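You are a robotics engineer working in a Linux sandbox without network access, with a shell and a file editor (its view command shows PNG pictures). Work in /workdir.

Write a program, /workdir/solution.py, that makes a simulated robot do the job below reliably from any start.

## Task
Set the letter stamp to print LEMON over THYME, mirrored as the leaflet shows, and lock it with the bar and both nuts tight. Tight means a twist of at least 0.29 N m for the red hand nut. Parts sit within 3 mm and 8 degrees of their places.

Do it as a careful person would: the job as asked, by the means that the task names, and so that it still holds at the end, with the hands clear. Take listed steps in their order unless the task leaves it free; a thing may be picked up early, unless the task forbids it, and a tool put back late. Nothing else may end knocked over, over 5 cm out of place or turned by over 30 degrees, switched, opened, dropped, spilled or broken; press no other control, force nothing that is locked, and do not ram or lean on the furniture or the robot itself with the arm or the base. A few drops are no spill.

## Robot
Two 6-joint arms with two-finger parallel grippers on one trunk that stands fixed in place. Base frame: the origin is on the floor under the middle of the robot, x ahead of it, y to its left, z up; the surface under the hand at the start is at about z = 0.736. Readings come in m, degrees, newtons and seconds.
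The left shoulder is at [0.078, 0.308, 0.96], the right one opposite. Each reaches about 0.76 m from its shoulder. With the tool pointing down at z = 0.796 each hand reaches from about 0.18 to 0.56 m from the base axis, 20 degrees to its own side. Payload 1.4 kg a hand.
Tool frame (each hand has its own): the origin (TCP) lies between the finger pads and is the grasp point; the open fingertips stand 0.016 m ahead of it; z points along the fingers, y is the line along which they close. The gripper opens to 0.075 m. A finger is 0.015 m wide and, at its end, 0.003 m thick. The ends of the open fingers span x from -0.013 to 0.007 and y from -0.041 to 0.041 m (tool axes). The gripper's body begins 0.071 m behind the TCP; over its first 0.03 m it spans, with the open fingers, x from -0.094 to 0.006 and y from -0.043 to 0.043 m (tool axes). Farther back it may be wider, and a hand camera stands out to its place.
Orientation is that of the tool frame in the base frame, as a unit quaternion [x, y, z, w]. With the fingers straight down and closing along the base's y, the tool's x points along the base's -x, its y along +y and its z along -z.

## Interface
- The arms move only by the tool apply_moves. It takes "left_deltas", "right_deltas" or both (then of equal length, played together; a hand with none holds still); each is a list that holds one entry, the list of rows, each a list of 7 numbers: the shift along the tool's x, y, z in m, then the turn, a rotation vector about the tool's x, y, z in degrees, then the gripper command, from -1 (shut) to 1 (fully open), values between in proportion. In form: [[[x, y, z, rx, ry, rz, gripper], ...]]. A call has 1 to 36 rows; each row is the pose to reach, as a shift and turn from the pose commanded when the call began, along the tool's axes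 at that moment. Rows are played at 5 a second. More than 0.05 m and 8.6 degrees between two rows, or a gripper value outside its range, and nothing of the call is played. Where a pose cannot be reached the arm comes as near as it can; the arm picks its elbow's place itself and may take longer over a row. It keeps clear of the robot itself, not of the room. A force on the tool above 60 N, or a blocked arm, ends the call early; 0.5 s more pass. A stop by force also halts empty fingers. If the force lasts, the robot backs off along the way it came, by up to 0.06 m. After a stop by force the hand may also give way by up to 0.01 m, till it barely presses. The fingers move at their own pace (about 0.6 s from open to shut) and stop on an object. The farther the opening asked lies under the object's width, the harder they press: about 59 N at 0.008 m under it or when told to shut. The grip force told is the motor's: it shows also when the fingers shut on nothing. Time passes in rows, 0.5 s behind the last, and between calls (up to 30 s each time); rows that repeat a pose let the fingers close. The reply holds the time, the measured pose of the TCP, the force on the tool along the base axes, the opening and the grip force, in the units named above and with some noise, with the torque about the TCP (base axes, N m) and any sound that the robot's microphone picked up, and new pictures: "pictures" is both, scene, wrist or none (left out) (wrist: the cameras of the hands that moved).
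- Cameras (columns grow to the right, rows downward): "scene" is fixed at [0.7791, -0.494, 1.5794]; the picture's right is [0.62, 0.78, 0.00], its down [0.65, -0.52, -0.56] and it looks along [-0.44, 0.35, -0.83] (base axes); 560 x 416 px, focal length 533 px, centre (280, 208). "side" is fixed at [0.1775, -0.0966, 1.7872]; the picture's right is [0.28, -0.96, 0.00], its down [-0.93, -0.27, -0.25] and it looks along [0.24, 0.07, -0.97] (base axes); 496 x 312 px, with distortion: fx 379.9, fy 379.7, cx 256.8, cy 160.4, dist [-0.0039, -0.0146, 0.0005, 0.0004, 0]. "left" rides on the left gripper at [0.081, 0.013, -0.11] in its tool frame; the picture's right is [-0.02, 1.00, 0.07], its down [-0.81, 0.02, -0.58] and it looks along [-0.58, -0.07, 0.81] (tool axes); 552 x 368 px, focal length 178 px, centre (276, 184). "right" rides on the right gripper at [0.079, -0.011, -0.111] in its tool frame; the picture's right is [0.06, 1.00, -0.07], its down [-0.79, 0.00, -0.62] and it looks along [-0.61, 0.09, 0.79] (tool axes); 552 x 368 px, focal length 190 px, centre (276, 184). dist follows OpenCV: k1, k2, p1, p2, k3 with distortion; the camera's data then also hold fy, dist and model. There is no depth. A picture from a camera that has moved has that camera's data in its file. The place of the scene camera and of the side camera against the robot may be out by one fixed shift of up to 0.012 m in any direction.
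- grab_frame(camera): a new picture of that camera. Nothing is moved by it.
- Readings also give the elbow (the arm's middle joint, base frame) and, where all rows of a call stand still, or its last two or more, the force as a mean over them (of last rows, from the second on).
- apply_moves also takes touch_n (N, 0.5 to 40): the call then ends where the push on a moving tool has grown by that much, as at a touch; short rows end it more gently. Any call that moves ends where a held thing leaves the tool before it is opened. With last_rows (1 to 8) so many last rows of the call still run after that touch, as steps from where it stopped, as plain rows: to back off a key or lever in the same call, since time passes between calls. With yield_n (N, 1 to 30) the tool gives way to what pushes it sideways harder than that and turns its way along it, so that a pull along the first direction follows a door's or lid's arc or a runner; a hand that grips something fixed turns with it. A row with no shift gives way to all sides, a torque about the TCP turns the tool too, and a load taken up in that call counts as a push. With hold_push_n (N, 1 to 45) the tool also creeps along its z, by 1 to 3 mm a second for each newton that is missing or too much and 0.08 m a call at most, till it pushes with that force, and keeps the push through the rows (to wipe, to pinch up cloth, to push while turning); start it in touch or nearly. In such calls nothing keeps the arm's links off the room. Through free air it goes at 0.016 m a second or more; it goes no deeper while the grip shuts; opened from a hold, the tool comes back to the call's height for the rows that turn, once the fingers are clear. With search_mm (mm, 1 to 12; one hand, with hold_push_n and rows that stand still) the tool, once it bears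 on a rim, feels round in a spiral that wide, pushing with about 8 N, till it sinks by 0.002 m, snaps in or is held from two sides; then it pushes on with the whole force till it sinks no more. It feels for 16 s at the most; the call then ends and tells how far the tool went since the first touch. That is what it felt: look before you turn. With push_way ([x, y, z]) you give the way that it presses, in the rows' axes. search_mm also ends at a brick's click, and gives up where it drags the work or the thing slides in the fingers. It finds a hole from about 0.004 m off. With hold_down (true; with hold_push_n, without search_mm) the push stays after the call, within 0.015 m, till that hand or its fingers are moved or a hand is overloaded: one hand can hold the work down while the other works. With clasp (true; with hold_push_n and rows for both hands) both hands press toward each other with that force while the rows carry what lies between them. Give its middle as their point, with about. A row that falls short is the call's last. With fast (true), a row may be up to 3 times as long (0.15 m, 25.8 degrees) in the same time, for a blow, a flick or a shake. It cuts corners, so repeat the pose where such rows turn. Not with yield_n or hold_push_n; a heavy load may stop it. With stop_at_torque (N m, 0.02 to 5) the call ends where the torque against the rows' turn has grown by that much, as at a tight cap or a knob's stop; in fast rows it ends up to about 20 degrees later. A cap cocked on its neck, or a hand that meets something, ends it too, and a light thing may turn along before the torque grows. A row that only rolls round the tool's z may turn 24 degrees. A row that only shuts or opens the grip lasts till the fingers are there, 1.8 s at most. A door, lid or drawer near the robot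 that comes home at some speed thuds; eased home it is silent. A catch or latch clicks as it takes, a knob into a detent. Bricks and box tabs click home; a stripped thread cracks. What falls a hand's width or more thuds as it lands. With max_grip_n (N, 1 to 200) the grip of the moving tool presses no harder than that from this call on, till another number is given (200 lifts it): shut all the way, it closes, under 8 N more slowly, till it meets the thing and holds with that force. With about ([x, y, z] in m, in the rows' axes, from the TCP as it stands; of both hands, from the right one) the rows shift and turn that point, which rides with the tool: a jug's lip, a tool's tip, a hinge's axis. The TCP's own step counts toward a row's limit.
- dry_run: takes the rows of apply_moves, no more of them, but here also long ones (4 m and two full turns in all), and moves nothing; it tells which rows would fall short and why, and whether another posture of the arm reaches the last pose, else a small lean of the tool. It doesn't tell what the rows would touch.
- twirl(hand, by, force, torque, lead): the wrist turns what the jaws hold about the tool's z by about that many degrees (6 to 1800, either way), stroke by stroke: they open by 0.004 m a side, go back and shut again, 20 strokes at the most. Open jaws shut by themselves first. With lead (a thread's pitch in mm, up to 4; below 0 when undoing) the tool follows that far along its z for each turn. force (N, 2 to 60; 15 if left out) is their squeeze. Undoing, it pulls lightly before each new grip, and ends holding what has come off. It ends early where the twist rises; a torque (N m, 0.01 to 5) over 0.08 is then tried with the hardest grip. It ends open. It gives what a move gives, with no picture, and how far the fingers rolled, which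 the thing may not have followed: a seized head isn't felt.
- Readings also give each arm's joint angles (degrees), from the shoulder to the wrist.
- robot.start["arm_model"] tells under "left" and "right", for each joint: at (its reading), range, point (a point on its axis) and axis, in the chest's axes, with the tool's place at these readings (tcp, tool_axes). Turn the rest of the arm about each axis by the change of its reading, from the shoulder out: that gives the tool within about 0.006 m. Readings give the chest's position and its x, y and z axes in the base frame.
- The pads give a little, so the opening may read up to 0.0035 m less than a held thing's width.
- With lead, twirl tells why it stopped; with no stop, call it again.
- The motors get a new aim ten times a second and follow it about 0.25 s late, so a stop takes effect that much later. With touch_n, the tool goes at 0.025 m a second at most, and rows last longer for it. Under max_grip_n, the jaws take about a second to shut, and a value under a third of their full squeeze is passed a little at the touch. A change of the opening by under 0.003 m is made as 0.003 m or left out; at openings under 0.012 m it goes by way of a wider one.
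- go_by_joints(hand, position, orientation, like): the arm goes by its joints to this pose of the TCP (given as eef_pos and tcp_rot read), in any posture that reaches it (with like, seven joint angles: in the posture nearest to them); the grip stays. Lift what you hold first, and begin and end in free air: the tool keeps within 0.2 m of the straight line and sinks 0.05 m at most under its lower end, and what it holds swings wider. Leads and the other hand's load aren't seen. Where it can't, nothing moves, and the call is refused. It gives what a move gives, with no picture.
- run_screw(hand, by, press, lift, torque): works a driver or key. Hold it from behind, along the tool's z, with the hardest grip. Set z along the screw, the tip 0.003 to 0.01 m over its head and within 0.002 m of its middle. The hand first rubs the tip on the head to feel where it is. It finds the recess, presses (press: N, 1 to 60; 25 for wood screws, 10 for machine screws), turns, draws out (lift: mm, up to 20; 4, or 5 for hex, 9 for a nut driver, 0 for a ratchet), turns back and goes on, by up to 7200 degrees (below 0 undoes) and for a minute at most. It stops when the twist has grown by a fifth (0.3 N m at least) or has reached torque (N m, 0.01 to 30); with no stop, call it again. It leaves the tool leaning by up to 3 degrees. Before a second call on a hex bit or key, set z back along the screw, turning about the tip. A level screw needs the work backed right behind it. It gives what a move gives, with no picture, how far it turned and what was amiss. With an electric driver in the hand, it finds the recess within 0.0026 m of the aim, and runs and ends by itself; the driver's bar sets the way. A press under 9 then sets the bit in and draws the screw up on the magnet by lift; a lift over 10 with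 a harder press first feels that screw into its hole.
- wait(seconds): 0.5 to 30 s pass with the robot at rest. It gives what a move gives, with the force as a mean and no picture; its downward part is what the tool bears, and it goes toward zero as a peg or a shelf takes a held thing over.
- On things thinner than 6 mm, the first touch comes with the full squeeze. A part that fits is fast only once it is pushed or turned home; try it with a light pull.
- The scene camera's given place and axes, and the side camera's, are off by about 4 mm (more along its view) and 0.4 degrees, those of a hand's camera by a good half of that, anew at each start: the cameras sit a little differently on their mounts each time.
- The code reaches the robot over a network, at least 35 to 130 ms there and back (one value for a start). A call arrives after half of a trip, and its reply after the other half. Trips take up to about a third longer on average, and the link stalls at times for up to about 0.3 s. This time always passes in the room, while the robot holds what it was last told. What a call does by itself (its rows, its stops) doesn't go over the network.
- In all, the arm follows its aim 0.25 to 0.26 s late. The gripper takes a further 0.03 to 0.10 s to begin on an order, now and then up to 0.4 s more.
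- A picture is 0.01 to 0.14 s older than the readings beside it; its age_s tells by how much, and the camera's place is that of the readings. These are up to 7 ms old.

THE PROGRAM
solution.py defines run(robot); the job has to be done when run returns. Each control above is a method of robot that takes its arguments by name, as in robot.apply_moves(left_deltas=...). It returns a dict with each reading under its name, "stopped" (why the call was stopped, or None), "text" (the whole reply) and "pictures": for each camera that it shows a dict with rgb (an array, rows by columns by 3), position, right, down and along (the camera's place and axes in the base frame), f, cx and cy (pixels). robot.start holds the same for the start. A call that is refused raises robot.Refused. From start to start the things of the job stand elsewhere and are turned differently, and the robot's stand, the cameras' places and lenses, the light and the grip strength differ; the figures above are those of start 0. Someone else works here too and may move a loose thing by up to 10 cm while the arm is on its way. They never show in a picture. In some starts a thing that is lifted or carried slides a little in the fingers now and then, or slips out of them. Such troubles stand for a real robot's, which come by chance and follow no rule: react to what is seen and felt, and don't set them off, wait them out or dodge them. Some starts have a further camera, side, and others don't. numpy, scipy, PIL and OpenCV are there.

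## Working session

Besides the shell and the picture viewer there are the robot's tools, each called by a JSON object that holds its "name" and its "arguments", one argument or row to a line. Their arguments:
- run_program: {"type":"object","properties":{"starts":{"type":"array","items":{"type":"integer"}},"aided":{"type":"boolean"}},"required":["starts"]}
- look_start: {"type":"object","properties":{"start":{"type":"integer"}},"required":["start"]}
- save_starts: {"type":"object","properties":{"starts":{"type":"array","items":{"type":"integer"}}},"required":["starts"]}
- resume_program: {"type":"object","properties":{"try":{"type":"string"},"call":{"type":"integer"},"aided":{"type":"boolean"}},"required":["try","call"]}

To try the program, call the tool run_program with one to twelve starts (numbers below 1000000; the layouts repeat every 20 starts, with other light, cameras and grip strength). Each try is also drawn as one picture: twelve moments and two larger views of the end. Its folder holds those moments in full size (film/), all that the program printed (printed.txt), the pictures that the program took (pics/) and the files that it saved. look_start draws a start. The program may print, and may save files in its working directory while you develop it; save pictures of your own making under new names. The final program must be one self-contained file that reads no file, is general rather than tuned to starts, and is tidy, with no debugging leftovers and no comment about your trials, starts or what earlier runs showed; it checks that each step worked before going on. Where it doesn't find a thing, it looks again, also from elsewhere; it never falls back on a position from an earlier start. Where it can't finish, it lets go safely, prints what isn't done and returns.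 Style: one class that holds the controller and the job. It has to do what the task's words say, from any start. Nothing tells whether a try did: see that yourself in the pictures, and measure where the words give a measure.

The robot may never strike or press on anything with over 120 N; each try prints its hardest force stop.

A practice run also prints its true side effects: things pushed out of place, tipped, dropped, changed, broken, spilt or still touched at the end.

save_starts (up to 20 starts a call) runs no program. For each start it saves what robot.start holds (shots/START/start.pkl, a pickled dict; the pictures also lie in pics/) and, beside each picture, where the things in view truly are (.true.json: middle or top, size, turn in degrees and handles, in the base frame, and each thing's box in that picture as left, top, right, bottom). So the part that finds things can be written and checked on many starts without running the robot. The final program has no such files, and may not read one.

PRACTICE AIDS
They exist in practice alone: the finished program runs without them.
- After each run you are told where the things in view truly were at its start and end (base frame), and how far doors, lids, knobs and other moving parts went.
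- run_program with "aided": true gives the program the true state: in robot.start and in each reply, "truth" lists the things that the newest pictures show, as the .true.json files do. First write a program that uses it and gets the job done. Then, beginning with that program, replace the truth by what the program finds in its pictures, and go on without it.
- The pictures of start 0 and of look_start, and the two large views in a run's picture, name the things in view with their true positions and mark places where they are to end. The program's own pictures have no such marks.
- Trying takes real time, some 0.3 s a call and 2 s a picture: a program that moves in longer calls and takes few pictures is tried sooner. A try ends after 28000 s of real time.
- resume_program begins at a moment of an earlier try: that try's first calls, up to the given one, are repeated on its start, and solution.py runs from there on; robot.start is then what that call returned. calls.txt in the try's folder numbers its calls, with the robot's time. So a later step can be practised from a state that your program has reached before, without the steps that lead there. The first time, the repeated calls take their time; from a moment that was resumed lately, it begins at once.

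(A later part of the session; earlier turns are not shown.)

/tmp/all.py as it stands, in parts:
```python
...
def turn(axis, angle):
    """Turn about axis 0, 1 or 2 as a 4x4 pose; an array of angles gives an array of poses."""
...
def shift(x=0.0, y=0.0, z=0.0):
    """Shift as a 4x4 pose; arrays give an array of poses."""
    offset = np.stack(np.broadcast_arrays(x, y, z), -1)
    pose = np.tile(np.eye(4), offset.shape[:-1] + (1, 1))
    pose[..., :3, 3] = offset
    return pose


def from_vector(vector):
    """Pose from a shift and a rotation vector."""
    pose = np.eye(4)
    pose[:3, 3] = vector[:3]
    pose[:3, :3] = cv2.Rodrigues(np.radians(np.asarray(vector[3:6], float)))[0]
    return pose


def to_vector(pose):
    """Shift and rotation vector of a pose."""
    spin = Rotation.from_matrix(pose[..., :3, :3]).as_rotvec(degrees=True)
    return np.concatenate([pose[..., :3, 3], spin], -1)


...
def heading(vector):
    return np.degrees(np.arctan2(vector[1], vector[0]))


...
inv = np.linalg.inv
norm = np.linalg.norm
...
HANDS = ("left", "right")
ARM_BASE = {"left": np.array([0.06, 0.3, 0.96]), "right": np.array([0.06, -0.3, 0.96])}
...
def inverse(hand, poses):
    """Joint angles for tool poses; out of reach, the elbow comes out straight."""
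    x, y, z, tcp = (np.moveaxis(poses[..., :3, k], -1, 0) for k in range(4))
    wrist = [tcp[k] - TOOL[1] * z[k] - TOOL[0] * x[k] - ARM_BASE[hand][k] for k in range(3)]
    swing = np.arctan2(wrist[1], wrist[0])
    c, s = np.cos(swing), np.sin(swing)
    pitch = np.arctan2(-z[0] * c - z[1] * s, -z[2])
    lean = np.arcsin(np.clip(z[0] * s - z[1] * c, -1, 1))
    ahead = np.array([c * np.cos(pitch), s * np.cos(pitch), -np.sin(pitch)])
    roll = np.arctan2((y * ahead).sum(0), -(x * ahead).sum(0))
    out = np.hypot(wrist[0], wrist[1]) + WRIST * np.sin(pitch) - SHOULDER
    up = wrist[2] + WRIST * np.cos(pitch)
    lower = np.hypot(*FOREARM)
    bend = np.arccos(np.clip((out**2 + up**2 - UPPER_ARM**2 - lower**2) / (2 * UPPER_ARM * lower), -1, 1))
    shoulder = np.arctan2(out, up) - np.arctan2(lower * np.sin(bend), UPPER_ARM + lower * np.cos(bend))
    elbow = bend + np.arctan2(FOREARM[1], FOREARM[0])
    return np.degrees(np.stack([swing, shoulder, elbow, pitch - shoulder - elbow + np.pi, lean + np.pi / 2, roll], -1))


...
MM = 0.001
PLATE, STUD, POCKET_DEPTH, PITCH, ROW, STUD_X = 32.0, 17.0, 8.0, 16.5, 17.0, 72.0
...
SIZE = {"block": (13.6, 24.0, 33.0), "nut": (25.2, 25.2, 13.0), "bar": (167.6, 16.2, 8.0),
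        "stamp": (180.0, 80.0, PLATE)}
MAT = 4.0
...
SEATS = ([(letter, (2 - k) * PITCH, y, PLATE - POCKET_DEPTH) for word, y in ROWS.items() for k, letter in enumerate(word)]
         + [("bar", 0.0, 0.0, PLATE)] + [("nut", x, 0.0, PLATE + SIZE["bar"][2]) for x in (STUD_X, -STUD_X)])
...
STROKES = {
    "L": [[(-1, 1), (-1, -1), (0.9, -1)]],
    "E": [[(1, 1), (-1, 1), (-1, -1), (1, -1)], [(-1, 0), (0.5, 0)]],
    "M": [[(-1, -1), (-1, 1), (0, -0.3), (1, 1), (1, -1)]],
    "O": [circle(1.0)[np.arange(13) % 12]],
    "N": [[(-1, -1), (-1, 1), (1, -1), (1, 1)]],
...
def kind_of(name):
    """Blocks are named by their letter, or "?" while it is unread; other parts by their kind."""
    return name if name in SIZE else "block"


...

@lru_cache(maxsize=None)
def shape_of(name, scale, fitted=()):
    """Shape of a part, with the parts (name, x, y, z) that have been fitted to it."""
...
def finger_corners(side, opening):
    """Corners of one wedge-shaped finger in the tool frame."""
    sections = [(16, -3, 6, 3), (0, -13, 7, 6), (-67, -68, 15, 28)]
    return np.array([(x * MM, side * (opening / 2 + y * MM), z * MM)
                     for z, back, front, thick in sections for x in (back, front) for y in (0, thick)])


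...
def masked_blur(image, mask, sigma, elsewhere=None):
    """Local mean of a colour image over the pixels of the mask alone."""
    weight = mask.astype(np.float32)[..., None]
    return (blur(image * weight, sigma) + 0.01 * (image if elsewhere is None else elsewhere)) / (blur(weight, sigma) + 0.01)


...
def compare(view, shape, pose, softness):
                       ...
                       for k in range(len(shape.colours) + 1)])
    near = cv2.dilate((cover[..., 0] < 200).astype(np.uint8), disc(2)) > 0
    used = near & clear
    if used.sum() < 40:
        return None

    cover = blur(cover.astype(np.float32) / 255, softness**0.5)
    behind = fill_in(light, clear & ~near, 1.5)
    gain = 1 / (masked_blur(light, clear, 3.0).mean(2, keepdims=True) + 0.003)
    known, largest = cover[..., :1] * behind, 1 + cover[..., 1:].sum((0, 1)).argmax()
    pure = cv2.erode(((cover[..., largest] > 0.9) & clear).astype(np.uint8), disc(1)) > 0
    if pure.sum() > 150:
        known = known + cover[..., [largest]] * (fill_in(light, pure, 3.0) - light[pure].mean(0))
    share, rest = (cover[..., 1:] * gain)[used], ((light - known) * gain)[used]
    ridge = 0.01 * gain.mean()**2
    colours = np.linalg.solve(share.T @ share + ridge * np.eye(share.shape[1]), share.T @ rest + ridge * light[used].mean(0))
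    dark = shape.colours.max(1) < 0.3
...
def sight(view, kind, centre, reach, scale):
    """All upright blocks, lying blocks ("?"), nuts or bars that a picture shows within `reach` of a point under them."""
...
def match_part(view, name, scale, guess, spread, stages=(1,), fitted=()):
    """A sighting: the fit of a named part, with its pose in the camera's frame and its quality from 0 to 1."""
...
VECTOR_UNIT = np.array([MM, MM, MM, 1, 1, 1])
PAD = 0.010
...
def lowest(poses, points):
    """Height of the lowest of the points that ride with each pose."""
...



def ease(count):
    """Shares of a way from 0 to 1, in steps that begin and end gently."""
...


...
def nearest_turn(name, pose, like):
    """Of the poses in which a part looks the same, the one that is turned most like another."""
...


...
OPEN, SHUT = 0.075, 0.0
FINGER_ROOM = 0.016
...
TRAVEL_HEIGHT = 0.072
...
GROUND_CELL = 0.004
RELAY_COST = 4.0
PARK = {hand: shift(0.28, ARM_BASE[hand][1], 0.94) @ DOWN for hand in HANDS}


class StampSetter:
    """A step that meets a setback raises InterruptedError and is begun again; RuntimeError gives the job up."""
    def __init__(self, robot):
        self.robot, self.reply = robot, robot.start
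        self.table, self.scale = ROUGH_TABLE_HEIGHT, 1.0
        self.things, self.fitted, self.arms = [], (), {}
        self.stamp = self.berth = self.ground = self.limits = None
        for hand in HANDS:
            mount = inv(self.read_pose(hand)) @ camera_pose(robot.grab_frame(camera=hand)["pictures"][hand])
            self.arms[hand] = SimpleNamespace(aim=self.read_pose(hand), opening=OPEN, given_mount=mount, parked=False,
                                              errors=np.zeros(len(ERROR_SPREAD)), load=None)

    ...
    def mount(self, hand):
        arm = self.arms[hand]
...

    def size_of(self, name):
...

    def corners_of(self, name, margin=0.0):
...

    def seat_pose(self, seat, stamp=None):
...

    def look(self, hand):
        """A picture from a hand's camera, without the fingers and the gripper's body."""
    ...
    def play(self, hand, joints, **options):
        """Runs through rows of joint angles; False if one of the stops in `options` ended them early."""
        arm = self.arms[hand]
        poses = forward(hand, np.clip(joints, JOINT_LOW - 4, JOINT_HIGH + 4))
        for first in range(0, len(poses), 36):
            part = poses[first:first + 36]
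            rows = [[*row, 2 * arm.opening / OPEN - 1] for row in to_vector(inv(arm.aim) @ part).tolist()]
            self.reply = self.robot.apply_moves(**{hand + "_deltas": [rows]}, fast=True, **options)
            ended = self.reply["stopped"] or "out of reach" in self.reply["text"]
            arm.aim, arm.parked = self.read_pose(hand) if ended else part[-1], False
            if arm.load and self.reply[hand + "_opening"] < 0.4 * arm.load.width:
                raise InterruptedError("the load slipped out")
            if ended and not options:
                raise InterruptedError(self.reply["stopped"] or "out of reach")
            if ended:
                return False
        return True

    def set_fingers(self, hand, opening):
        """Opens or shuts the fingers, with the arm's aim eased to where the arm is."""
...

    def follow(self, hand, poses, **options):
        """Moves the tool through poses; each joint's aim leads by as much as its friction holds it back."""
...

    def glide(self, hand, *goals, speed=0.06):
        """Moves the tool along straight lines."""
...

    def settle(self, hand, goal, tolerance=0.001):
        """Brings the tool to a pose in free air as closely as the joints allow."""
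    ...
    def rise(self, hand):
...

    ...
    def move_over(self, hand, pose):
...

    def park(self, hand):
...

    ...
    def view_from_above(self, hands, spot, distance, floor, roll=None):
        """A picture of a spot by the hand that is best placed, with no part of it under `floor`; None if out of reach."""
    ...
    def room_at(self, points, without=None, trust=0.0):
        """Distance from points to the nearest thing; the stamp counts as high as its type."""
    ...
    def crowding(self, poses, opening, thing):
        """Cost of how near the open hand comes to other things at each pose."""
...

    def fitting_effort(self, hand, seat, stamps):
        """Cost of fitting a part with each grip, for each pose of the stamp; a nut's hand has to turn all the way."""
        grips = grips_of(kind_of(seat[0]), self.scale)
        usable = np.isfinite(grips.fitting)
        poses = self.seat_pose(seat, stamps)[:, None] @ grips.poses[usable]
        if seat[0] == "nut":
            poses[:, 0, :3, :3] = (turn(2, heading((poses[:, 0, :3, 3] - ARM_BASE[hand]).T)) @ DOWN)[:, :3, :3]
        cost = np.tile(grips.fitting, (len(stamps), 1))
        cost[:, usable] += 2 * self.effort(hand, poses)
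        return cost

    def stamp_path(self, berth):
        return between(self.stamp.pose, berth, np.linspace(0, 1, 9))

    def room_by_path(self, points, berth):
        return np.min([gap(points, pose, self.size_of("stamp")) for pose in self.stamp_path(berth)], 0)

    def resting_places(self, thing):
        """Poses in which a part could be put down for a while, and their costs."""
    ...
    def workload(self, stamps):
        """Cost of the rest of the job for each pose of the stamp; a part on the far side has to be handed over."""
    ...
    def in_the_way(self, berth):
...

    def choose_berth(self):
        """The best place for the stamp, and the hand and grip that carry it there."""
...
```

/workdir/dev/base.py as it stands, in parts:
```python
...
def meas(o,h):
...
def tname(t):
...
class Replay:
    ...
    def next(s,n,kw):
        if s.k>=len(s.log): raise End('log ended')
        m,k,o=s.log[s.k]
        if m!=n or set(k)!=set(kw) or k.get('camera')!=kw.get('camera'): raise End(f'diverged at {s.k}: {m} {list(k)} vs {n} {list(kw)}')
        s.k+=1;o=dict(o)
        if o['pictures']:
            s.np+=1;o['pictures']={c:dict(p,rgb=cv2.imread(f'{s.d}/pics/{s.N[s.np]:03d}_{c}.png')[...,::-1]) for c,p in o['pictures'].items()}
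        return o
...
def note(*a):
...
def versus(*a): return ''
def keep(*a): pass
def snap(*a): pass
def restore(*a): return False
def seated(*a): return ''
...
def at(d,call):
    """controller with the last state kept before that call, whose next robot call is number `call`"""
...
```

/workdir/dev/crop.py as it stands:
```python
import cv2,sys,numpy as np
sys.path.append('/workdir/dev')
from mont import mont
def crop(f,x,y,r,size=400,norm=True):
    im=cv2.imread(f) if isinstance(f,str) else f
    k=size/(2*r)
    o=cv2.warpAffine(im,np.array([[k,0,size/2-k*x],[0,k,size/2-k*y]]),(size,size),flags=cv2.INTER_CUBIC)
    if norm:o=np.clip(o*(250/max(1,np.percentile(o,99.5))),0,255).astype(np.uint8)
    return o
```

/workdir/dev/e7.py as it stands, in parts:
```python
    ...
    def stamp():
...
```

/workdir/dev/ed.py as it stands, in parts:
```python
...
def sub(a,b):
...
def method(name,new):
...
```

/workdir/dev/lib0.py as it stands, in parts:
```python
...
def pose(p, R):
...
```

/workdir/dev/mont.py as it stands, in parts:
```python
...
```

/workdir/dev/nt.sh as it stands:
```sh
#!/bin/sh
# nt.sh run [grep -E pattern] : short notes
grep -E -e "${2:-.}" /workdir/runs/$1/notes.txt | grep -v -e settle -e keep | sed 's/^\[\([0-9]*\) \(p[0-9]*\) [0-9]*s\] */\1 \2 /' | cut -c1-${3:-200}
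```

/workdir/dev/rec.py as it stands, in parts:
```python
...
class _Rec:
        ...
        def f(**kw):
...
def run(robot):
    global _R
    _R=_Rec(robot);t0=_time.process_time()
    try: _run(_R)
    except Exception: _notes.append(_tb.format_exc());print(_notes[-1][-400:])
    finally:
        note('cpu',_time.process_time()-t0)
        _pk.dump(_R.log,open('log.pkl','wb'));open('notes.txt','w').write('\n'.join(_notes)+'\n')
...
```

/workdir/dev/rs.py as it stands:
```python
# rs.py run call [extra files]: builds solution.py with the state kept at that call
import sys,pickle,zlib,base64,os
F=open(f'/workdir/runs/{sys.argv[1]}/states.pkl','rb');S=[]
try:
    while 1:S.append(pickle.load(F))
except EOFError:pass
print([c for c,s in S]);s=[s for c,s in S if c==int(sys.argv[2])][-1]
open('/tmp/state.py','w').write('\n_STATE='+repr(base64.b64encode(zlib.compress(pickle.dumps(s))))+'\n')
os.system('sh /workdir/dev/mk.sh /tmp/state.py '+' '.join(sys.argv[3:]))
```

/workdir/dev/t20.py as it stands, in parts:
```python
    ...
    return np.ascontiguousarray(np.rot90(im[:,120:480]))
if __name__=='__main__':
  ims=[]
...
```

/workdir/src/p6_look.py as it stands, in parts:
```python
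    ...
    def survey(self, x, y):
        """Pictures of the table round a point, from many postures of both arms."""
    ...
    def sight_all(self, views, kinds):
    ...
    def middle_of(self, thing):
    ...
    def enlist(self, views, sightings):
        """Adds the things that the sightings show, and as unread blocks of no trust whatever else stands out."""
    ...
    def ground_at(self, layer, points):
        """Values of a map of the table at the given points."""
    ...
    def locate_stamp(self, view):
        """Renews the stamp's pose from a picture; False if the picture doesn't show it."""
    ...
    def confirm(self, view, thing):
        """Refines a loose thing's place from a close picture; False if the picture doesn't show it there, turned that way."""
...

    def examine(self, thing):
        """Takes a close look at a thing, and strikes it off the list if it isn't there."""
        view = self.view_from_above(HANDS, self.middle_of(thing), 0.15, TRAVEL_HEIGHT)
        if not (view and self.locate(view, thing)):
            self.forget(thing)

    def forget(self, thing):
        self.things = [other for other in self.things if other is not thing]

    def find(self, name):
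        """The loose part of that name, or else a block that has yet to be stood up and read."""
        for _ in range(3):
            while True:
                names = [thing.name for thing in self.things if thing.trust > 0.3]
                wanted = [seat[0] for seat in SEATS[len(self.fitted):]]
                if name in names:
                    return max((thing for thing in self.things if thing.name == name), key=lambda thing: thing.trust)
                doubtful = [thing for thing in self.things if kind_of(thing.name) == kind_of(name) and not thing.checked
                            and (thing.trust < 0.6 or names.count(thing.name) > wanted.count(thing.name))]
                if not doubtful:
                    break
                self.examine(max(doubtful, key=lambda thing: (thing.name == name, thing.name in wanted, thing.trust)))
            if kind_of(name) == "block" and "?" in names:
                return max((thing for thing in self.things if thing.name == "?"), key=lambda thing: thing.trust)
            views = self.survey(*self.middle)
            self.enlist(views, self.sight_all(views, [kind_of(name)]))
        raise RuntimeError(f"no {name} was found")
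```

```bash
cd /workdir && python - <<'E'
exec(open('/workdir/dev/ed.py').read())
sub("gain = 1 / (masked_blur(light, clear, 3.0).mean(2, keepdims=True) + 0.003)","gain = 1 / (np.maximum(masked_blur(light, clear, 3.0).mean(2, keepdims=True), 0.3 * light[used].mean()) + 0.003)")
sub('''@lru_cache(maxsize=None)
def grips_of''','''def dipped(scale, side, across, along, height, share=1.0, yaw=0.0):
    """Pose against its seat of a block that is tilted to dip one corner of its foot.

    The corner's place is given in mm from the pocket's corner under it: inward, and up from the rim.
    """
    corner = np.multiply([-SIZE["block"][0] / 2, side * SIZE["block"][1] / 2, 0], scale * MM)
    place = corner + np.multiply([across, -side * along, POCKET_DEPTH * scale + height], MM)
    return turn(2, yaw) @ shift(*place) @ turn(1, -18 * share) @ turn(0, -11 * side * share) @ shift(*-corner)


def upright(hand, poses, roll=0.0):
    """Level poses in the same places, turned so that the wrist of a hand on a nut there is rolled that far."""
    level = turn(2, heading((poses[..., :3, 3] - ARM_BASE[hand]).T) - 90 - roll)
    level[..., :3, 3] = poses[..., :3, 3]
    return level


@lru_cache(maxsize=None)
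def grips_of''')
method('fitting_effort','''
    def fitting_effort(self, hand, seat, stamps):
        """Cost of fitting a part with each grip, for each pose of the stamp."""
        grips, place = grips_of(kind_of(seat[0]), self.scale), self.seat_pose(seat, stamps)
        usable = np.isfinite(grips.fitting)

        def effort(poses):
            return self.effort(hand, poses[:, None] @ grips.poses[usable])

        cost = np.tile(grips.fitting, (len(stamps), 1))
        if seat[0] in STROKES:
            cost[:, usable] += effort(place) + np.minimum(*(effort(place @ dipped(self.scale, side, 0, 0, 0)) for side in (-1, 1)))
        else:
            cost[:, usable] += 2 * effort(upright(hand, place) if seat[0] == "nut" else place)
        return cost
''')
method('locate','''
    def sight_near(self, view, thing):
        """The best sighting at a thing's place, or else one nearby that no other thing accounts for."""
        centre, kind = self.middle_of(thing), kind_of(thing.name)
        centre[2] = self.table + self.ground_at(self.ground.mats, centre) * MAT * MM
        for reach, least in ((0.02, 0.5), (0.14, 0.6))[:1 + (thing.trust > 0.3)]:
            found = [sighting for kind in ((kind, "?") if kind == "block" else (kind,))
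                     for sighting in sight(view, kind, centre, reach, self.scale)
                     if sighting.quality > least and self.room_at(self.middle_of(sighting), thing, 0.3) > 0.004]
            note("  near", thing.name, reach, [(f.name, f.quality) for f in found])
            if found:
                return max(found, key=lambda sighting: sighting.quality - 0.1 * (sighting.name == "?"))
        return None
''')
method('examine','''
    def examine(self, thing):
        """Looks at a thing from several sides until two readings agree; strikes it off the list if it isn't there."""
        readings, seen = [SimpleNamespace(**vars(thing))], False
        for roll in (None, -60, 60, 0):
            view = self.view_from_above(HANDS, self.middle_of(thing), 0.15, TRAVEL_HEIGHT, roll)
            best = view and self.sight_near(view, thing)
            if best:
                thing.name, thing.pose, thing.checked, seen = best.name, best.pose, True, True
                note("  at", versus(self, thing))
                if any(alike(best, reading, 0.008) for reading in readings):
                    thing.trust = 1.0
                    return
                readings.append(best)
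            elif not seen and (thing.trust <= 0.3 or roll is not None):
                break
        thing.trust = 0.1
        if not seen:
            self.forget(thing)
''')
sub('''def dipped(''','''def alike(thing, other, tolerance):
    """Whether two readings show the same part in about the same pose."""
    change = to_vector(inv(other.pose) @ nearest_turn(thing.name, thing.pose, other.pose))
    return thing.name == other.name and norm(change[:3]) < tolerance and norm(change[3:]) < 15


def dipped(''')
method('find','''
    def find(self, name):
        """The loose part of that name, or else a block that has yet to be stood up and read."""
        wanted = [seat[0] for seat in SEATS[len(self.fitted):]]
        for searches in range(3):
            if searches:
                views = self.survey(*self.middle)
                self.enlist(views, self.sight_all(views, [kind_of(name)]))
            while True:
                known = [thing for thing in self.things if thing.trust > 0.3]
                names = [thing.name for thing in known]
                for thing in known:
                    if thing.name == name and thing.checked:
                        return thing
                doubtful = [thing for thing in self.things if kind_of(thing.name) == kind_of(name) and not thing.checked
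                            and (thing.name == name or thing.trust < 0.6 or names.count(thing.name) > wanted.count(thing.name))]
                if not doubtful:
                    break
                self.examine(max(doubtful, key=lambda thing: (thing.name == name, thing.name in wanted, thing.trust)))
            if kind_of(name) == "block" and "?" in names:
                return known[names.index("?")]
        raise RuntimeError(f"no {name} was found")
''')
sub('''self.robot.apply_moves(**{hand + "_deltas": [rows]}, fast=True, **options)''','''self.robot.apply_moves(**{hand + "_deltas": [rows]}, fast=not options, **options)''')
sub("self.stamp = self.berth = self.ground = self.limits = None","self.stamp = self.berth = self.ground = self.middle = self.limits = None")
E
cat > src/p8_do.py <<'E'

    # ------------------------------------------------------------ picking up and putting down

    def contact_height(self, hand, aimed):
        """How far above the pose aimed at lies what the tool presses on; the readings miss a third of the arm's give."""
        return 1.5 * (self.tool(hand) - aimed)[2, 3]

    def touch_down(self, hand, pose):
        """Lowers the tool past the pose at which it should touch; gives how far above that pose it did."""
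        for depth in (0.005, 0.009, 0.013):
            self.glide(hand, shift(z=-depth) @ pose, speed=0.025)
            pressed = self.contact_height(hand, shift(z=-depth) @ pose)
            note("  touch", (pressed - depth) * 1000, "pressed", pressed * 1000, self.reply[hand + "_ft_force"])
            if pressed > 0.003:
                break
        return pressed - depth

    def check_load(self, view):
        """Finds in a picture how the load sits between the fingers."""
        load = self.arms[view.hand].load
        in_tool = SimpleNamespace(**{**vars(view), "pose": self.mount(view.hand)})
        spread = [4, 2, 1, 0.3, 5, 0.5] if load.name == "bar" else [3, 2, 0.3, 0.3, 0.6, 0.3]
        match = match_part(in_tool, load.name, self.scale, load.held, spread, (2, 1))
        note("  load", match.score, to_vector(shift(z=-PAD) @ match.pose @ inv(load.held) @ shift(z=PAD)) / VECTOR_UNIT)
        snap(match, "load")  #dev
        if match.score > 0.3:
            load.held = match.pose

    def pick(self, thing, plan):
        hand, arm, grip = plan.hand, self.arms[plan.hand], turn(2, plan.slack) @ plan.grip
        low = lowest(thing.pose @ grip, finger_corners(1, 0)) - lowest(thing.pose, self.corners_of(thing.name))
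        arm.opening = OPEN
        self.move_over(hand, thing.pose @ grip)
        for height in (0.025, 0.007 - low if low < 0.008 else 0):
            if thing is self.stamp:
                self.require_stamp(hand)
            elif not self.confirm(self.look(hand), thing):
                thing.checked = False
                raise InterruptedError("a part was not in its place")
            arm.opening = plan.width + FINGER_ROOM
            goal = shift(z=height) @ thing.pose @ grip
            self.settle(hand, goal, 0.0015 + height / 5)
        if low < 0.008:
            goal = shift(z=self.touch_down(hand, shift(z=-0.007) @ goal) - 0.007) @ goal
            self.glide(hand, shift(z=max(low, 0.001)) @ goal)
        self.set_fingers(hand, SHUT)
        thing.held, thing.width = inv(self.tool(hand)) @ thing.pose @ turn(2, plan.slack), plan.width
        thing.held[1, 3] = inv(plan.grip)[1, 3]
        if low < 0.008:
            thing.held = inv(plan.grip)
        note("  grip", self.reply[hand + "_opening"] * 1000, plan.width * 1000, self.reply[hand + "_grasp_force"])
        if not -0.004 < self.reply[hand + "_opening"] - plan.width < 0.0025:
            self.set_fingers(hand, plan.width + FINGER_ROOM)
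            thing.checked = False
            raise InterruptedError("the grip missed")
        arm.load = thing
        if thing is not self.stamp:
            self.rise(hand)

    def release(self, hand, room=FINGER_ROOM):
        arm = self.arms[hand]
        load, arm.load = arm.load, None
        load.pose = self.tool(hand) @ load.held
        self.set_fingers(hand, load.width + room)
        self.rise(hand)
        self.set_fingers(hand, OPEN)

    def set_down(self, hand, spot):
        load = self.arms[hand].load
        self.move_over(hand, spot @ inv(load.held))
        self.check_load(self.look(hand))
        self.settle(hand, shift(z=0.007) @ spot @ inv(load.held), 0.003)
        height = self.touch_down(hand, spot @ inv(load.held))
        self.glide(hand, shift(z=height - 0.001) @ spot @ inv(load.held))
        self.release(hand)
        load.pose[2, 3] = spot[2, 3]
        load.checked = self.confirm(self.look(hand), load) and load.name != "?"

    def put_aside(self, hand):
        """Puts the load down in the best free place."""
        load = self.arms[hand].load
        spots, costs = self.resting_places(load)
        costs = costs + self.effort(hand, spots @ inv(load.held))
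        best = np.argsort(costs)[:100]
        costs = costs[best] + self.crowding(spots[best] @ inv(load.held), load.width + FINGER_ROOM, load)
        if not np.isfinite(costs).any():
            raise RuntimeError(f"there is no room to put the {load.name} down")
        self.set_down(hand, spots[best[costs.argmin()]])

    def require_stamp(self, hand):
        """Makes sure that the stamp is still about where it was, and finds how the load sits."""
        before, view = self.stamp.pose, self.look(hand)
        if self.arms[hand].load:
            self.check_load(view)
        if not self.locate_stamp(view):
            view = self.view_from_above([hand], before[:3, 3], 0.28, TRAVEL_HEIGHT)
            if not (view and self.locate_stamp(view)):
                raise RuntimeError("the stamp is not in view")
        elif norm((self.stamp.pose - before)[:3, 3]) < 0.02:
            return
        raise InterruptedError("the stamp was not in its place")

    def arrange_stamp(self):
        """One step toward a stamp within good reach: clears a part away or carries the stamp; True once it is there."""
        plan = self.choose_berth()
        if plan.hand is None:
            return True
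        obstacles = self.in_the_way(plan.spot)
        if obstacles and all(thing.checked for thing in obstacles):
            seat = next(seat for seat in SEATS if kind_of(seat[0]) == kind_of(obstacles[0].name))
            relay = self.plan(obstacles[0], seat, direct=False)
            self.pick(obstacles[0], relay)
            self.set_down(relay.hand, relay.spot)
        for thing in obstacles:
            if not thing.checked:
                self.examine(thing)
        if obstacles:
            return False
        self.pick(self.stamp, plan)
        path = self.stamp_path(plan.spot) @ inv(self.stamp.held)
        self.glide(plan.hand, *shift(z=0.018) @ path[::4], speed=0.05)
        self.touch_down(plan.hand, path[-1])
        self.release(plan.hand)
        self.require_stamp(plan.hand)
        return self.workload(self.stamp.pose[None])[0] < self.workload(plan.spot[None])[0] + 3 * RELAY_COST

    # ------------------------------------------------------------ fitting the parts

    def load_offset(self, hand, seat):
        """Shift and turn of the load from its seat."""
        return to_vector(inv(self.seat_pose(seat)) @ self.tool(hand) @ self.arms[hand].load.held)

    def guide(self, hand, *poses, speed=0.025):
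        """Moves the load along straight lines."""
        self.glide(hand, *(pose @ inv(self.arms[hand].load.held) for pose in poses), speed=speed)

    def gauge_load(self, hand, pose):
        """Rests the load in a pose, to learn what a picture hardly tells: how far it is from the camera."""
        load = self.arms[hand].load
        self.guide(hand, shift(z=0.007) @ pose, speed=0.06)
        height, tool = self.touch_down(hand, pose @ inv(load.held)), self.tool(hand)
        ray = (pose - tool @ self.mount(hand))[:3, 3]
        load.held = inv(tool) @ shift(*ray * -height / ray[2]) @ tool @ load.held

    def insert_block(self, hand, seat, attempt):
        """Dips one corner of the tilted block into the pocket, slides it into the pocket's corner and rights it there."""
        load, pocket = self.arms[hand].load, self.seat_pose(seat)
        liked = np.sign(seat[2]) * (-1)**attempt
        side = min((-1, 1), key=lambda side: (side != liked)
                   + self.effort(hand, (pocket @ dipped(self.scale, side, 0, 0, 0) @ inv(load.held))[None])[0])

        def poses(*steps):
            return [pocket @ dipped(self.scale, side, *step) for step in steps]

        self.gauge_load(hand, *poses((-7, 0, 0, 0)))
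        self.guide(hand, *poses((-5, 0, 5, 0), (-2, 6, 5), (9, 8, 3)), speed=0.04)
        path = poses((9, 8, -3.5), (8, -8, -4), (-8, -5, -6), (-6, -5, -9, 0), (-3, -3, -10, 0, 2.5), (4, 4, -10, 0, -2),
                     (0, 0, -13, 0))
        self.guide(hand, *path)
        height = self.contact_height(hand, path[-1] @ inv(load.held)) + (path[-1] - pocket)[2, 3]
        note("  insert", side, height * 1000, self.load_offset(hand, seat) / VECTOR_UNIT, self.reply[hand + "_ft_force"])
        return height < 0.004

    def wiggle(self, hand, place, radii, press=0.003):
        """Circles the load round a place, once for each radius, while it presses lightly on what is there."""
        angles = np.linspace(0, 2 * np.pi * len(radii), 10 * len(radii) + 1)
        radius = np.interp(angles, np.linspace(0, angles[-1], len(radii) + 2), [0, *radii, 0]) * MM
        poses = place @ shift(radius * np.cos(angles), radius * np.sin(angles), -press) @ inv(self.arms[hand].load.held)
        self.follow(hand, poses)
        return self.contact_height(hand, poses[-1]) - press

    def lay_bar(self, hand, seat, attempt):
        """Works the bar down between the rows of type and then over the studs."""
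        load = self.arms[hand].load
        height = (SIZE["block"][2] - POCKET_DEPTH) * self.scale * MM
        self.settle(hand, self.seat_pose(seat) @ shift(z=height + 0.006) @ inv(load.held), 0.002)
        self.require_stamp(hand)
        place = self.seat_pose(seat)
        self.settle(hand, place @ shift(z=height + 0.003) @ inv(load.held))
        for radius in (1, 2, 2, 3, 3, 4, 4, 5, 6, 7):
            height += self.wiggle(hand, place @ shift(z=height), [radius] * 2, 0.004)
            note("  wiggle", radius, height * 1000, self.load_offset(hand, seat) / VECTOR_UNIT, self.reply[hand + "_ft_force"])
            if height < 0.004:
                return True
        return False

    def stroke(self, hand, place, press, **options):
        """Half a clockwise turn of the nut between the fingers; pressing on it keeps the stamp from turning along."""
        grip = grips_of("nut", self.scale).poses[NUT_GRIP]
        poses = shift(z=-press) @ upright(hand, place, np.linspace(-90, 90, 31)) @ grip
        self.glide(hand, poses[0])
        return self.follow(hand, poses[1:], **options)

    def start_nut(self, hand, seat, attempt):
        """Works the nut onto its stud, gives it half a turn and tries with a light pull whether the thread has taken."""
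        load = self.arms[hand].load
        top = (STUD - SIZE["bar"][2]) * self.scale * MM
        self.settle(hand, upright(hand, self.seat_pose(seat) @ shift(z=top + 0.01), -90) @ inv(load.held), 0.003)
        self.require_stamp(hand)
        place = upright(hand, self.seat_pose(seat) @ shift(z=top), -90)
        self.settle(hand, shift(z=0.004) @ place @ inv(load.held))
        height = self.touch_down(hand, place @ inv(load.held))
        for radii in ([2, 3], [4, 5], [3]):
            height += self.wiggle(hand, shift(z=height) @ place, radii)
            note("  wiggle", radii, height * 1000, self.load_offset(hand, seat) / VECTOR_UNIT, self.reply[hand + "_ft_force"])
        self.stroke(hand, shift(z=height) @ place, 0.008)
        end = upright(hand, shift(z=height) @ place, 90)
        self.guide(hand, shift(z=0.012) @ end)
        self.require_stamp(hand)
        note("  pull", self.load_offset(hand, seat) / VECTOR_UNIT, self.reply[hand + "_ft_force"], seated(self, seat))
        if self.load_offset(hand, seat)[2] > top + 0.003:
            return False
        self.guide(hand, shift(z=-0.002) @ end)
        return True

    def tighten(self, seat):
        """Screws a nut down stroke by stroke; True once it has resisted the full twist."""
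        hand = min(HANDS, key=lambda hand: self.fitting_effort(hand, seat, self.stamp.pose[None]).min() + self.arms[hand].parked)
        grip, width = grips_of("nut", self.scale).poses[NUT_GRIP], self.size_of("nut")[0]
        self.move_over(hand, upright(hand, self.seat_pose(seat), -90) @ grip)
        self.require_stamp(hand)
        place = shift(z=0.002) @ self.seat_pose(seat)
        self.arms[hand].opening = width + FINGER_ROOM
        self.glide(hand, shift(z=0.025) @ upright(hand, place, -90) @ grip)
        self.settle(hand, upright(hand, place, -90) @ grip, 0.0015)
        for _ in range(16):
            self.set_fingers(hand, SHUT)
            if abs(self.reply[hand + "_opening"] - width) > 0.004:
                raise InterruptedError("the grip missed the nut")
            free = self.stroke(hand, place, 0.012, stop_at_torque=0.2)
            note("  stroke", self.reply[hand + "_opening"] * 1000, self.reply[hand + "_torque"], self.reply[hand + "_ft_force"], self.reply[hand + "_joint angles"][6], self.reply["stopped"])
            if not free:
                break
            self.glide(hand, upright(hand, place, 90) @ grip)
            self.set_fingers(hand, width + FINGER_ROOM)
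            self.follow(hand, upright(hand, place, 90 - 180 * ease(12)[1:]) @ grip)
        self.set_fingers(hand, width + FINGER_ROOM)
        return True

    def fit_part(self, seat):
        """One step toward a fitted part: brings it nearer or fits it; True once it is in its seat."""
        self.berth = self.stamp.pose
        thing = self.find(seat[0])
        plan = self.plan(thing, seat, direct=thing.name == seat[0])
        self.pick(thing, plan)
        hand = plan.hand
        if plan.spot is not None:
            self.set_down(hand, plan.spot)
            return False
        way = {"block": self.insert_block, "bar": self.lay_bar, "nut": self.start_nut}[kind_of(seat[0])]
        for attempt in range(4):
            place = upright(hand, self.seat_pose(seat), -90) if seat[0] == "nut" else self.seat_pose(seat)
            self.move_over(hand, place @ inv(thing.held))
            self.require_stamp(hand)
            if way(hand, seat, attempt):
                break
        else:
            raise InterruptedError("a part did not go in")
        self.release(hand, 0.007)
        self.forget(thing)
        self.fitted += (seat,)
        self.locate_stamp(self.look(hand))
        note("FITTED", seat, seated(self, seat))
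        return True

    # ------------------------------------------------------------ the job

    def recover(self):
        """Frees and raises both hands."""
        for hand, arm in self.arms.items():
            load, opening = arm.load, self.reply[hand + "_opening"]
            if load and opening < 0.4 * load.width:
                arm.load, load.checked = None, False
                load.pose = shift(*(self.tool(hand) @ load.held)[:2, 3], self.table) @ turn(2, heading((self.tool(hand) @ load.held)[:, 0]))
                note("DROPPED", load.name)
            elif load and load is self.stamp:
                self.touch_down(hand, shift(z=self.table - (self.tool(hand) @ load.held)[2, 3]) @ self.tool(hand))
                self.release(hand)
            elif load:
                self.put_aside(hand)
            elif arm.opening == SHUT and opening > 0.003:
                self.set_fingers(hand, opening + 0.008)
            self.rise(hand)

    def persist(self, step, *arguments, tries=8):
        for _ in range(tries):
            try:
                self.recover()
                keep(self)  #dev
                if step(*arguments):
                    return
            except InterruptedError as setback:
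                note("SETBACK", setback)
        raise RuntimeError("too many setbacks")

    def work(self):
        if not restore(self):  #dev
            self.persist(self.look_round)
        if not self.fitted:  #dev
            self.persist(self.arrange_stamp, tries=16)
        if self.fitted and self.fitted[-1][0] == "nut":  #dev
            self.persist(self.tighten, self.fitted[-1])  #dev
        for seat in SEATS[len(self.fitted):]:
            self.persist(self.fit_part, seat)
            if seat[0] == "nut":
                self.persist(self.tighten, seat)
        self.recover()
        keep(self)  #dev
        for hand in HANDS:
            self.park(hand)


def run(robot):
    StampSetter(robot).work()
E
python - <<'E'
exec(open('/workdir/dev/ed.py').read())
sub("RELAY_COST = 4.0\n","RELAY_COST = 4.0\nNUT_GRIP = grips_of(\"nut\", 1.0).fitting.argmin()\n")
E
sed -i 's/print(_notes\[-1\]\[-400:\])/print(_notes[-1][-120:])/' dev/rec.py
python - <<'E'
exec(open('/workdir/dev/base.py').read())
g=grips_of('nut',1.0).poses[NUT_GRIP]
print(inverse('right',upright('right',shift(.4,-.1,.78),np.array([-90,0,90]))@g))
J=at('016_start0',88);t=time.time();print(J.workload(J.stamp.pose[None]));J.choose_berth();print(time.time()-t)
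E
python dev/rs.py 016_start0 87
```

```text
[[ 36.83  37.47  97.25  45.29  90.   -83.64]
 [ 30.47  45.7   82.56  51.74  90.     0.  ]
 [ 24.1   37.47  97.25  45.29  90.    83.64]]
[6.33]
berth 2.33 work [6.33] [0.37, -0.13] -19.94 from [0.37, -0.13] -19.94 None 0 []
8.848424434661865
1647 solution.py
[2, 65, 67, 69, 73, 87, 112, 137, 157, 159, 161, 166, 168]
```

{"name": "resume_program", "arguments": {
  "try": "016_start0",
  "call": 87,
  "aided": true
}}

```text
start 0: the program ran to its end; ended at 1568 s after 799 calls; force stops 0; side effects: none; picture: runs/020_start0/film.png
truly, at the start (base frame, m): letter stamp block middle [0.448, -0.168, 0.759], turned 13.0 degrees; letter l block middle [0.328, -0.05, 0.752], turned 63.0 degrees; letter e block middle [0.446, 0.005, 0.752], turned -38.0 degrees; letter m block middle [0.471, -0.073, 0.752], turned 161.0 degrees; letter o block middle [0.52, -0.031, 0.752], turned 110.0 degrees; letter n block middle [0.423, 0.264, 0.756], turned 131.0 degrees; letter t block middle [0.41, -0.036, 0.752], turned -160.0 degrees; letter h block middle [0.328, 0.016, 0.752], turned -36.0 degrees; letter y block middle [0.556, 0.106, 0.752], turned -44.0 degrees; letter m block middle [0.509, -0.432, 0.752], turned -114.0 degrees; letter e block middle [0.339, -0.328, 0.752], turned 88.0 degrees; brass lock bar middle [0.266, -0.101, 0.74], turned -86.0 degrees; red hand nut middle [0.418, 0.339, 0.742], turned 141.0 degrees; red hand nut middle [0.277, -0.267, 0.742], turned 25.0 degrees; short type mat middle [0.446, -0.315, 0.738], turned -90.0 degrees; letter r block middle [0.48, 0.185, 0.756], turned -88.0 degrees
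truly, at the end (base frame, m): letter stamp block middle [0.492, -0.097, 0.759], turned -26.0 degrees; letter l block middle [0.526, -0.096, 0.774], turned -26.0 degrees; letter e block middle [0.512, -0.09, 0.774], turned -26.0 degrees; letter m block middle [0.498, -0.083, 0.774], turned -26.0 degrees; letter o block middle [0.484, -0.076, 0.774], turned -26.0 degrees; letter n block middle [0.47, -0.07, 0.774], turned 154.0 degrees; letter t block middle [0.476, -0.33, 0.756], turned 12.0 degrees; letter h block middle [0.498, -0.117, 0.774], turned -26.0 degrees; letter y block middle [0.485, -0.111, 0.774], turned -26.0 degrees; letter m block middle [0.471, -0.105, 0.774], turned -26.0 degrees; letter e block middle [0.439, -0.342, 0.747], turned -85.0 degrees; brass lock bar middle [0.266, -0.101, 0.74], turned -86.0 degrees; red hand nut middle [0.418, 0.339, 0.742], turned 141.0 degrees; red hand nut middle [0.277, -0.267, 0.742], turned 25.0 degrees; letter stamp leaflet middle [0.723, -0.104, 0.877], turned -85.0 degrees; short type mat middle [0.446, -0.315, 0.738], turned -90.0 degrees
])
  File "solution.py", line 1129, in find
    raise RuntimeError(f"no {name} was found")
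RuntimeError: no E was found
```

```bash
cd /workdir; sh dev/nt.sh 020_start0 'SPY|SETB|FITT|Error|insert|wiggle|pull|stroke|DROP|plan|near' 150
```

```text
4 p3 near L 0.02 [[L 0.65]]
4 p3 plan L right cost 4.6 take 0.02 grip 8 slack 0 tilt 9.03 [0.4 -0.46]
23 p7 plan L right cost 0.55 take 0.03 grip 10 slack 0 tilt 10.21 direct
36 p10 insert 1 -0.89 [-0.69 -0.68 -2.5 0.05 0.42 -0.05] [-1.9 -2.3 11]
42 p11 FITTED [L 33 17 24] true [-0.2, -0.3, 0.5] yaw 1 tilt 0
44 p12 near E 0.02 [[E 0.75]]
44 p12 plan E right cost 0.54 take 0.03 grip 10 slack 0 tilt 10.01 direct
58 p15 insert 1 8.61 [-2.9 1.6 3.9 0.61 0.98 0.43] [0.4 -0.1 26.2]
65 p16 insert -1 10.5 [2.6 7 5.1 1.4 -0.38 0.15] [1 0.9 18.5]
72 p17 insert 1 8.96 [-4.1 2.8 4.1 1.1 1.3 0.43] [-4.2 -2.2 21.7]
79 p18 insert -1 9.44 [3.5 7.2 4.4 1.6 -0.71 0.09] [3.2 1.7 16.1]
79 p18 SETBACK a part did not go in
89 p20 plan E right cost 0.54 take 0.03 grip 10 slack 0 tilt 9.8 direct
105 p23 insert 1 4.59 [9.1 -1.2 1.3 -0.25 -2.1 -0.55] [-3.1 -4.9 16.3]
112 p24 insert -1 10.98 [2.2 6 5.5 1.4 -0.07 -0.11] [3.1 1.8 17.2]
119 p25 insert 1 0.34 [3.1 -0.66 -1.6 0.06 -0.38 -0.78] [5.2 -1.4 13.5]
125 p26 FITTED [E 16.5 17 24] true [-0.3, -0.3, 0.5] yaw 0 tilt 0
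127 p27 near M 0.02 [[M 0.62]]
127 p27 plan M right cost 4.54 take 0 grip 66 slack 0 tilt 0.67 [0.34 -0.45]
144 p31 plan M right cost 0.54 take 0.03 grip 10 slack 0 tilt 9.9 direct
157 p34 insert 1 8.38 [-1.9 2.1 3.7 0.8 0.77 0.55] [-3.6 -3.4 21.5]
164 p35 insert -1 5.63 [1.6 4.8 1.9 1.1 -0.19 0.03] [3.4 2 10.2]
171 p36 insert 1 2.54 [-0.29 0.49 -0.19 0.16 0.26 0.16] [-4.9 -2.9 13.3]
177 p37 FITTED [M 0 17 24] true [-0.3, 0.8, 0.5] yaw 0 tilt 0
179 p38 near O 0.02 [[O 0.79]]
179 p38 plan O right cost 0.97 take 0.37 grip 11 slack 0 tilt 19.98 direct
192 p41 insert 1 0.19 [-0.68 0.84 -1.8 0.17 0.21 0.41] [0.7 -0.1 11.9]
198 p42 FITTED [O -16.5 17 24] true [-0.2, 0.0, 0.5] yaw 1 tilt 0
201 p43 near N 0.02 [[N 0.62]]
201 p43 plan N left cost 5.08 take 0.27 grip 6 slack 0 tilt 29.87 [0.26 0.12]
219 p47 plan N right cost 0.54 take 0.03 grip 10 slack 0 tilt 9.71 direct
236 p50 insert 1 -0.24 [1.8 -1.4 -2 0.02 -0.17 -0.55] [4 0.5 11.4]
242 p51 FITTED [N -33 17 24] true [0.1, 0.1, 0.5] yaw -180 tilt 0
244 p52 near T 0.02 [[T 0.63]]
244 p52 plan T left cost 6.22 take 0.96 grip 33 slack 0 tilt 51.97 [0.28 0.1]
247 p53 SETBACK a part was not in its place
250 p54 near T 0.02 []
250 p54 near T 0.14 []
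252 p55 near T 0.02 [[T 0.66]]
252 p55 plan T left cost 6.03 take 0.77 grip 33 slack 0 tilt 50.67 [0.28 0.1]
255 p56 SETBACK a part was not in its place
258 p57 near T 0.02 []
258 p57 near T 0.14 []
260 p58 near T 0.02 [[T 0.58]]
260 p58 plan T right cost 5.4 take 0.73 grip 64 slack 0 tilt 21.7 [0.34 -0.46]
279 p62 plan T right cost 0.54 take 0.03 grip 10 slack 0 tilt 9.59 direct
292 p65 insert -1 1.93 [-0.27 1.4 -0.6 0.57 0.22 0.04] [-0.7 1 4]
298 p66 FITTED [T 33 -17 24] true [-0.1, -0.1, 0.5] yaw 1 tilt 0
301 p67 near H 0.02 [[H 0.78]]
301 p67 plan H right cost 0.54 take 0.03 grip 10 slack 0 tilt 9.83 direct
316 p70 insert -1 9.17 [2.7 4.3 4.2 1.2 -0.25 0.27] [2 1.5 16.2]
323 p71 insert 1 4.52 [-0.55 0.59 1.1 0.6 0.56 -0.09] [1.6 0.4 15.2]
330 p72 insert -1 8.32 [3.5 7.5 3.5 2.1 -0.25 0.05] [2.5 0.3 12.5]
337 p73 insert 1 5.63 [0.9 2.3 1.8 1.1 0.08 0.03] [-5.4 -4.4 16.7]
337 p73 SETBACK a part did not go in
349 p75 plan H right cost 0.53 take 0.03 grip 10 slack 0 tilt 9.25 direct
362 p78 insert -1 8.01 [2.8 6.1 3.3 1.6 -0.36 0.05] [3.6 0.8 13.5]
369 p79 insert 1 1 [-0.91 0.11 -1.3 0.6 0.7 0.2] [2.3 -0.9 13.9]
375 p80 FITTED [H 16.5 -17 24] true [-0.7, -0.5, 0.5] yaw 1 tilt 0
378 p81 near Y 0.02 [[Y 0.64]]
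378 p81 plan Y left cost 4.77 take 0.12 grip 64 slack 0 tilt 19.91 [0.34 -0.01]
398 p85 plan Y right cost 0.53 take 0.03 grip 10 slack 0 tilt 10.15 direct
414 p88 insert -1 9.29 [2.2 8.1 4 2 -0.09 0.17] [2.6 -0.3 12.1]
421 p89 insert 1 2.42 [2 2 -0.38 0.57 -0.06 0.1] [-5.8 -3.4 13.3]
427 p90 FITTED [Y 0 -17 24] true [0.7, 0.6, 0.5] yaw 0 tilt 0
429 p91 near M 0.02 [[M 0.88]]
429 p91 plan M right cost 0.55 take 0.04 grip 10 slack 0 tilt 11.06 direct
444 p94 insert -1 7.25 [3.8 7.5 2.6 1.7 -0.37 -0.01] [2 0.6 13.8]
451 p95 insert 1 -0.31 [0.88 -0.79 -2.1 0.29 0.36 0.19] [-7.4 -3.9 11.6]
457 p96 FITTED [M -16.5 -17 24] true [-0.3, -0.4, 0.5] yaw 1 tilt 0
459 p97 near E 0.02 [[E 0.82]]
459 p97 plan E right cost 0.56 take 0.04 grip 10 slack 0 tilt 11.4 direct
475 p100 insert -1 10.25 [2.6 8.8 4.6 2.1 -0.23 0.12] [1.2 0.1 16.5]
482 p101 insert 1 8.21 [2.9 3.1 3.5 1.2 -0.51 0.39] [-5.3 -3 20.3]
489 p102 insert -1 10.77 [5.1 9.9 5 2.3 -0.95 0.19] [2.7 1.5 15.7]
496 p103 insert 1 8.73 [-1.2 1.5 3.9 0.65 0.47 0.65] [-4.5 -3.6 17.6]
496 p103 SETBACK a part did not go in
512 p106 near E 0.02 [[T 0.67]]
514 p107 near T 0.02 []
514 p107 near T 0.14 []
516 p108 near T 0.02 []
516 p108 near T 0.14 [[L 0.72]]
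518 p109 near L 0.02 []
518 p109 near L 0.14 [[? 0.63] [? 0.7] [? 0.72]]
521 p110 near A 0.02 [[A 0.92]]
524 p111 near L 0.02 []
527 p112 near ? 0.02 []
530 p113 near ? 0.02 []
533 p114 near ? 0.02 []
536 p115 near ? 0.02 []
539 p116 near ? 0.02 []
541 p117 near ? 0.02 []
544 p118 near ? 0.02 []
547 p119 near ? 0.02 []
549 p120 near ? 0.02 []
552 p121 near ? 0.02 []
554 p122 near ? 0.02 []
556 p123 near ? 0.02 []
558 p124 near ? 0.02 []
560 p125 near ? 0.02 []
562 p126 near ? 0.02 []
565 p127 near ? 0.02 []
567 p128 near ? 0.02 []
569 p129 near ? 0.02 []
571 p130 near ? 0.02 [[E 0.57]]
574 p131 near E 0.02 []
577 p132 near E 0.02 []
579 p133 near E 0.02 []
639 p162 near T 0.02 [[T 0.53]]
642 p163 near R 0.02 [[R 0.62]]
645 p164 near ? 0.02 []
647 p165 near ? 0.02 []
649 p166 near ? 0.02 []
651 p167 near ? 0.02 []
654 p168 near ? 0.02 []
656 p169 near ? 0.02 []
659 p170 near ? 0.02 []
662 p171 near ? 0.02 []
664 p172 near ? 0.02 []
666 p173 near ? 0.02 [[E 0.62]]
668 p174 near E 0.02 [[T 0.51]]
671 p175 near T 0.02 []
674 p176 near T 0.02 []
676 p177 near ? 0.02 []
678 p178 near ? 0.02 [[L 0.52] [L 0.58]]
680 p179 near L 0.02 [[L 0.53] [L 0.52]]
683 p180 near ? 0.02 []
685 p181 near ? 0.02 []
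687 p182 near ? 0.02 []
689 p183 near ? 0.02 []
691 p184 near ? 0.02 []
693 p185 near ? 0.02 []
696 p186 near ? 0.02 []
699 p187 near ? 0.02 []
759 p216 near L 0.02 []
761 p217 near ? 0.02 []
763 p218 near ? 0.02 []
765 p219 near ? 0.02 []
768 p220 near ? 0.02 []
770 p221 near ? 0.02 []
773 p222 near ? 0.02 []
776 p223 near ? 0.02 []
778 p224 near ? 0.02 []
780 p225 near ? 0.02 []
783 p226 near ? 0.02 []
785 p227 near ? 0.02 []
787 p228 near ? 0.02 []
790 p229 near ? 0.02 []
793 p230 near ? 0.02 []
795 p231 near ? 0.02 []
797 p232 near ? 0.02 []
799 p233 near ? 0.02 []
    raise RuntimeError(f"no {name} was found")
RuntimeError: no E was found
```

```bash
cd /workdir && cat > dev/t24.py <<'E'
exec(open('/workdir/dev/base.py').read())
def moves(run):
    L=pickle.load(open(f'/workdir/runs/{run}/log.pkl','rb'));aim={h:meas(L[0][2],h) for h in HANDS};out=[];prev=L[0][2]
    for k,(n,kw,o) in enumerate(L):
        if n!='apply_moves': continue
        for h in HANDS:
            if h+'_deltas' in kw:
                P=np.array([aim[h]]+[aim[h]@from_vector(r) for r in kw[h+'_deltas'][0]]);Q=inverse(h,P)
                bad=o['stopped'] or 'out of reach' in o['text']
                aim[h]=meas(o,h) if bad else P[-1]
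                if not bad: out.append((k,h,Q,inverse(h,meas(prev,h)),inverse(h,meas(o,h)),o))
        prev=o
    return out
if __name__=='__main__':
  for run in ['016_start0','015_start14','015_start17','014_start1','014_start3','014_start6']:
    M=[m for m in moves(run) if m[0]<70]
    for h in HANDS:
        A=[m for m in M if m[1]==h];lag=np.array([m[2][-1]-m[4] for m in A]);d=np.array([m[2][-1]-m[2][max(0,len(m[2])-4)] for m in A])
        s=''
        for j in range(6):
            ok=abs(d[:,j])>.7
            if ok.sum()<3: s+='       -       |';continue
            X=np.c_[np.sign(d[ok,j]),np.ones(ok.sum())];c=np.linalg.lstsq(X,lag[ok,j],rcond=None)[0];s+=f'{c[0]:5.2f}{c[1]:5.2f}{np.std(lag[ok,j]-X@c):5.2f}|'
        print(run[4:],h[0],s)
  L=pickle.load(open('/workdir/runs/020_start0/log.pkl','rb'));last=None
  for k,(n,kw,o) in enumerate(L):
    for t in o.get('truth') or []:
        if tname(t)=='T' and o['pictures'] and k>290 and (last is None or norm(np.subtract(t['centre'],last))>.02): print(k,t['centre'],t['yaw'],t['tilt']);last=t['centre']
E
python dev/t24.py
```

```text
start0 l  0.01-0.03 0.14| 0.27 0.05 0.26| 0.01-0.16 0.50| 0.34 0.02 0.34| 0.41-0.06 0.05| 0.66-0.06 0.11|
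start0 r  0.05-0.01 0.11| 0.33-0.04 0.23| 0.07 0.26 0.49| 0.59-0.19 0.26|       -       | 0.68-0.04 0.08|
start14 l  0.02 0.04 0.16| 0.31-0.02 0.26| 0.16-0.14 0.30| 0.64-0.04 0.28|       -       | 0.57 0.05 0.13|
start14 r  0.00-0.08 0.06| 0.24-0.09 0.15| 0.03 0.16 0.37| 0.41-0.22 0.28|       -       | 0.73 0.04 0.14|
start17 l -0.00 0.03 0.06| 0.18-0.27 0.17|-0.16 0.41 0.30| 0.36-0.19 0.35|       -       | 0.69 0.00 0.09|
start17 r -0.02-0.00 0.10| 0.51 0.00 0.52| 0.25 0.06 0.98| 0.55 0.09 0.53|       -       | 0.57-0.06 0.13|
start1 l  0.02 0.01 0.17| 0.28-0.17 0.33| 0.21 0.19 0.59| 0.68-0.20 0.44| 0.43-0.04 0.11| 0.52-0.00 0.14|
start1 r  0.00 0.04 0.08| 0.17-0.06 0.40|-0.14 0.07 0.62| 0.38 0.04 0.22| 0.43-0.06 0.07| 0.66 0.03 0.11|
start3 l  0.02-0.02 0.14| 0.34 0.03 0.17| 0.17-0.14 0.35| 0.53-0.09 0.32|       -       | 0.46-0.04 0.20|
start3 r -0.01-0.05 0.11| 0.21-0.01 0.33| 0.09-0.09 0.63| 0.43-0.11 0.45|       -       | 0.62 0.00 0.17|
start6 l  0.06 0.04 0.11| 0.40 0.00 0.31| 0.08-0.14 0.52| 0.37 0.04 0.29| 0.49 0.06 0.16| 0.64 0.15 0.11|
start6 r  0.02 0.04 0.19| 0.38-0.12 0.43| 0.27-0.01 0.85| 0.55-0.28 0.52|       -       | 0.62-0.04 0.20|
298 [0.457, -0.147, 0.774] -26.0 0
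340 [0.477, -0.331, 0.82] 12.0 8
349 [0.476, -0.33, 0.756] 12.0 0
```

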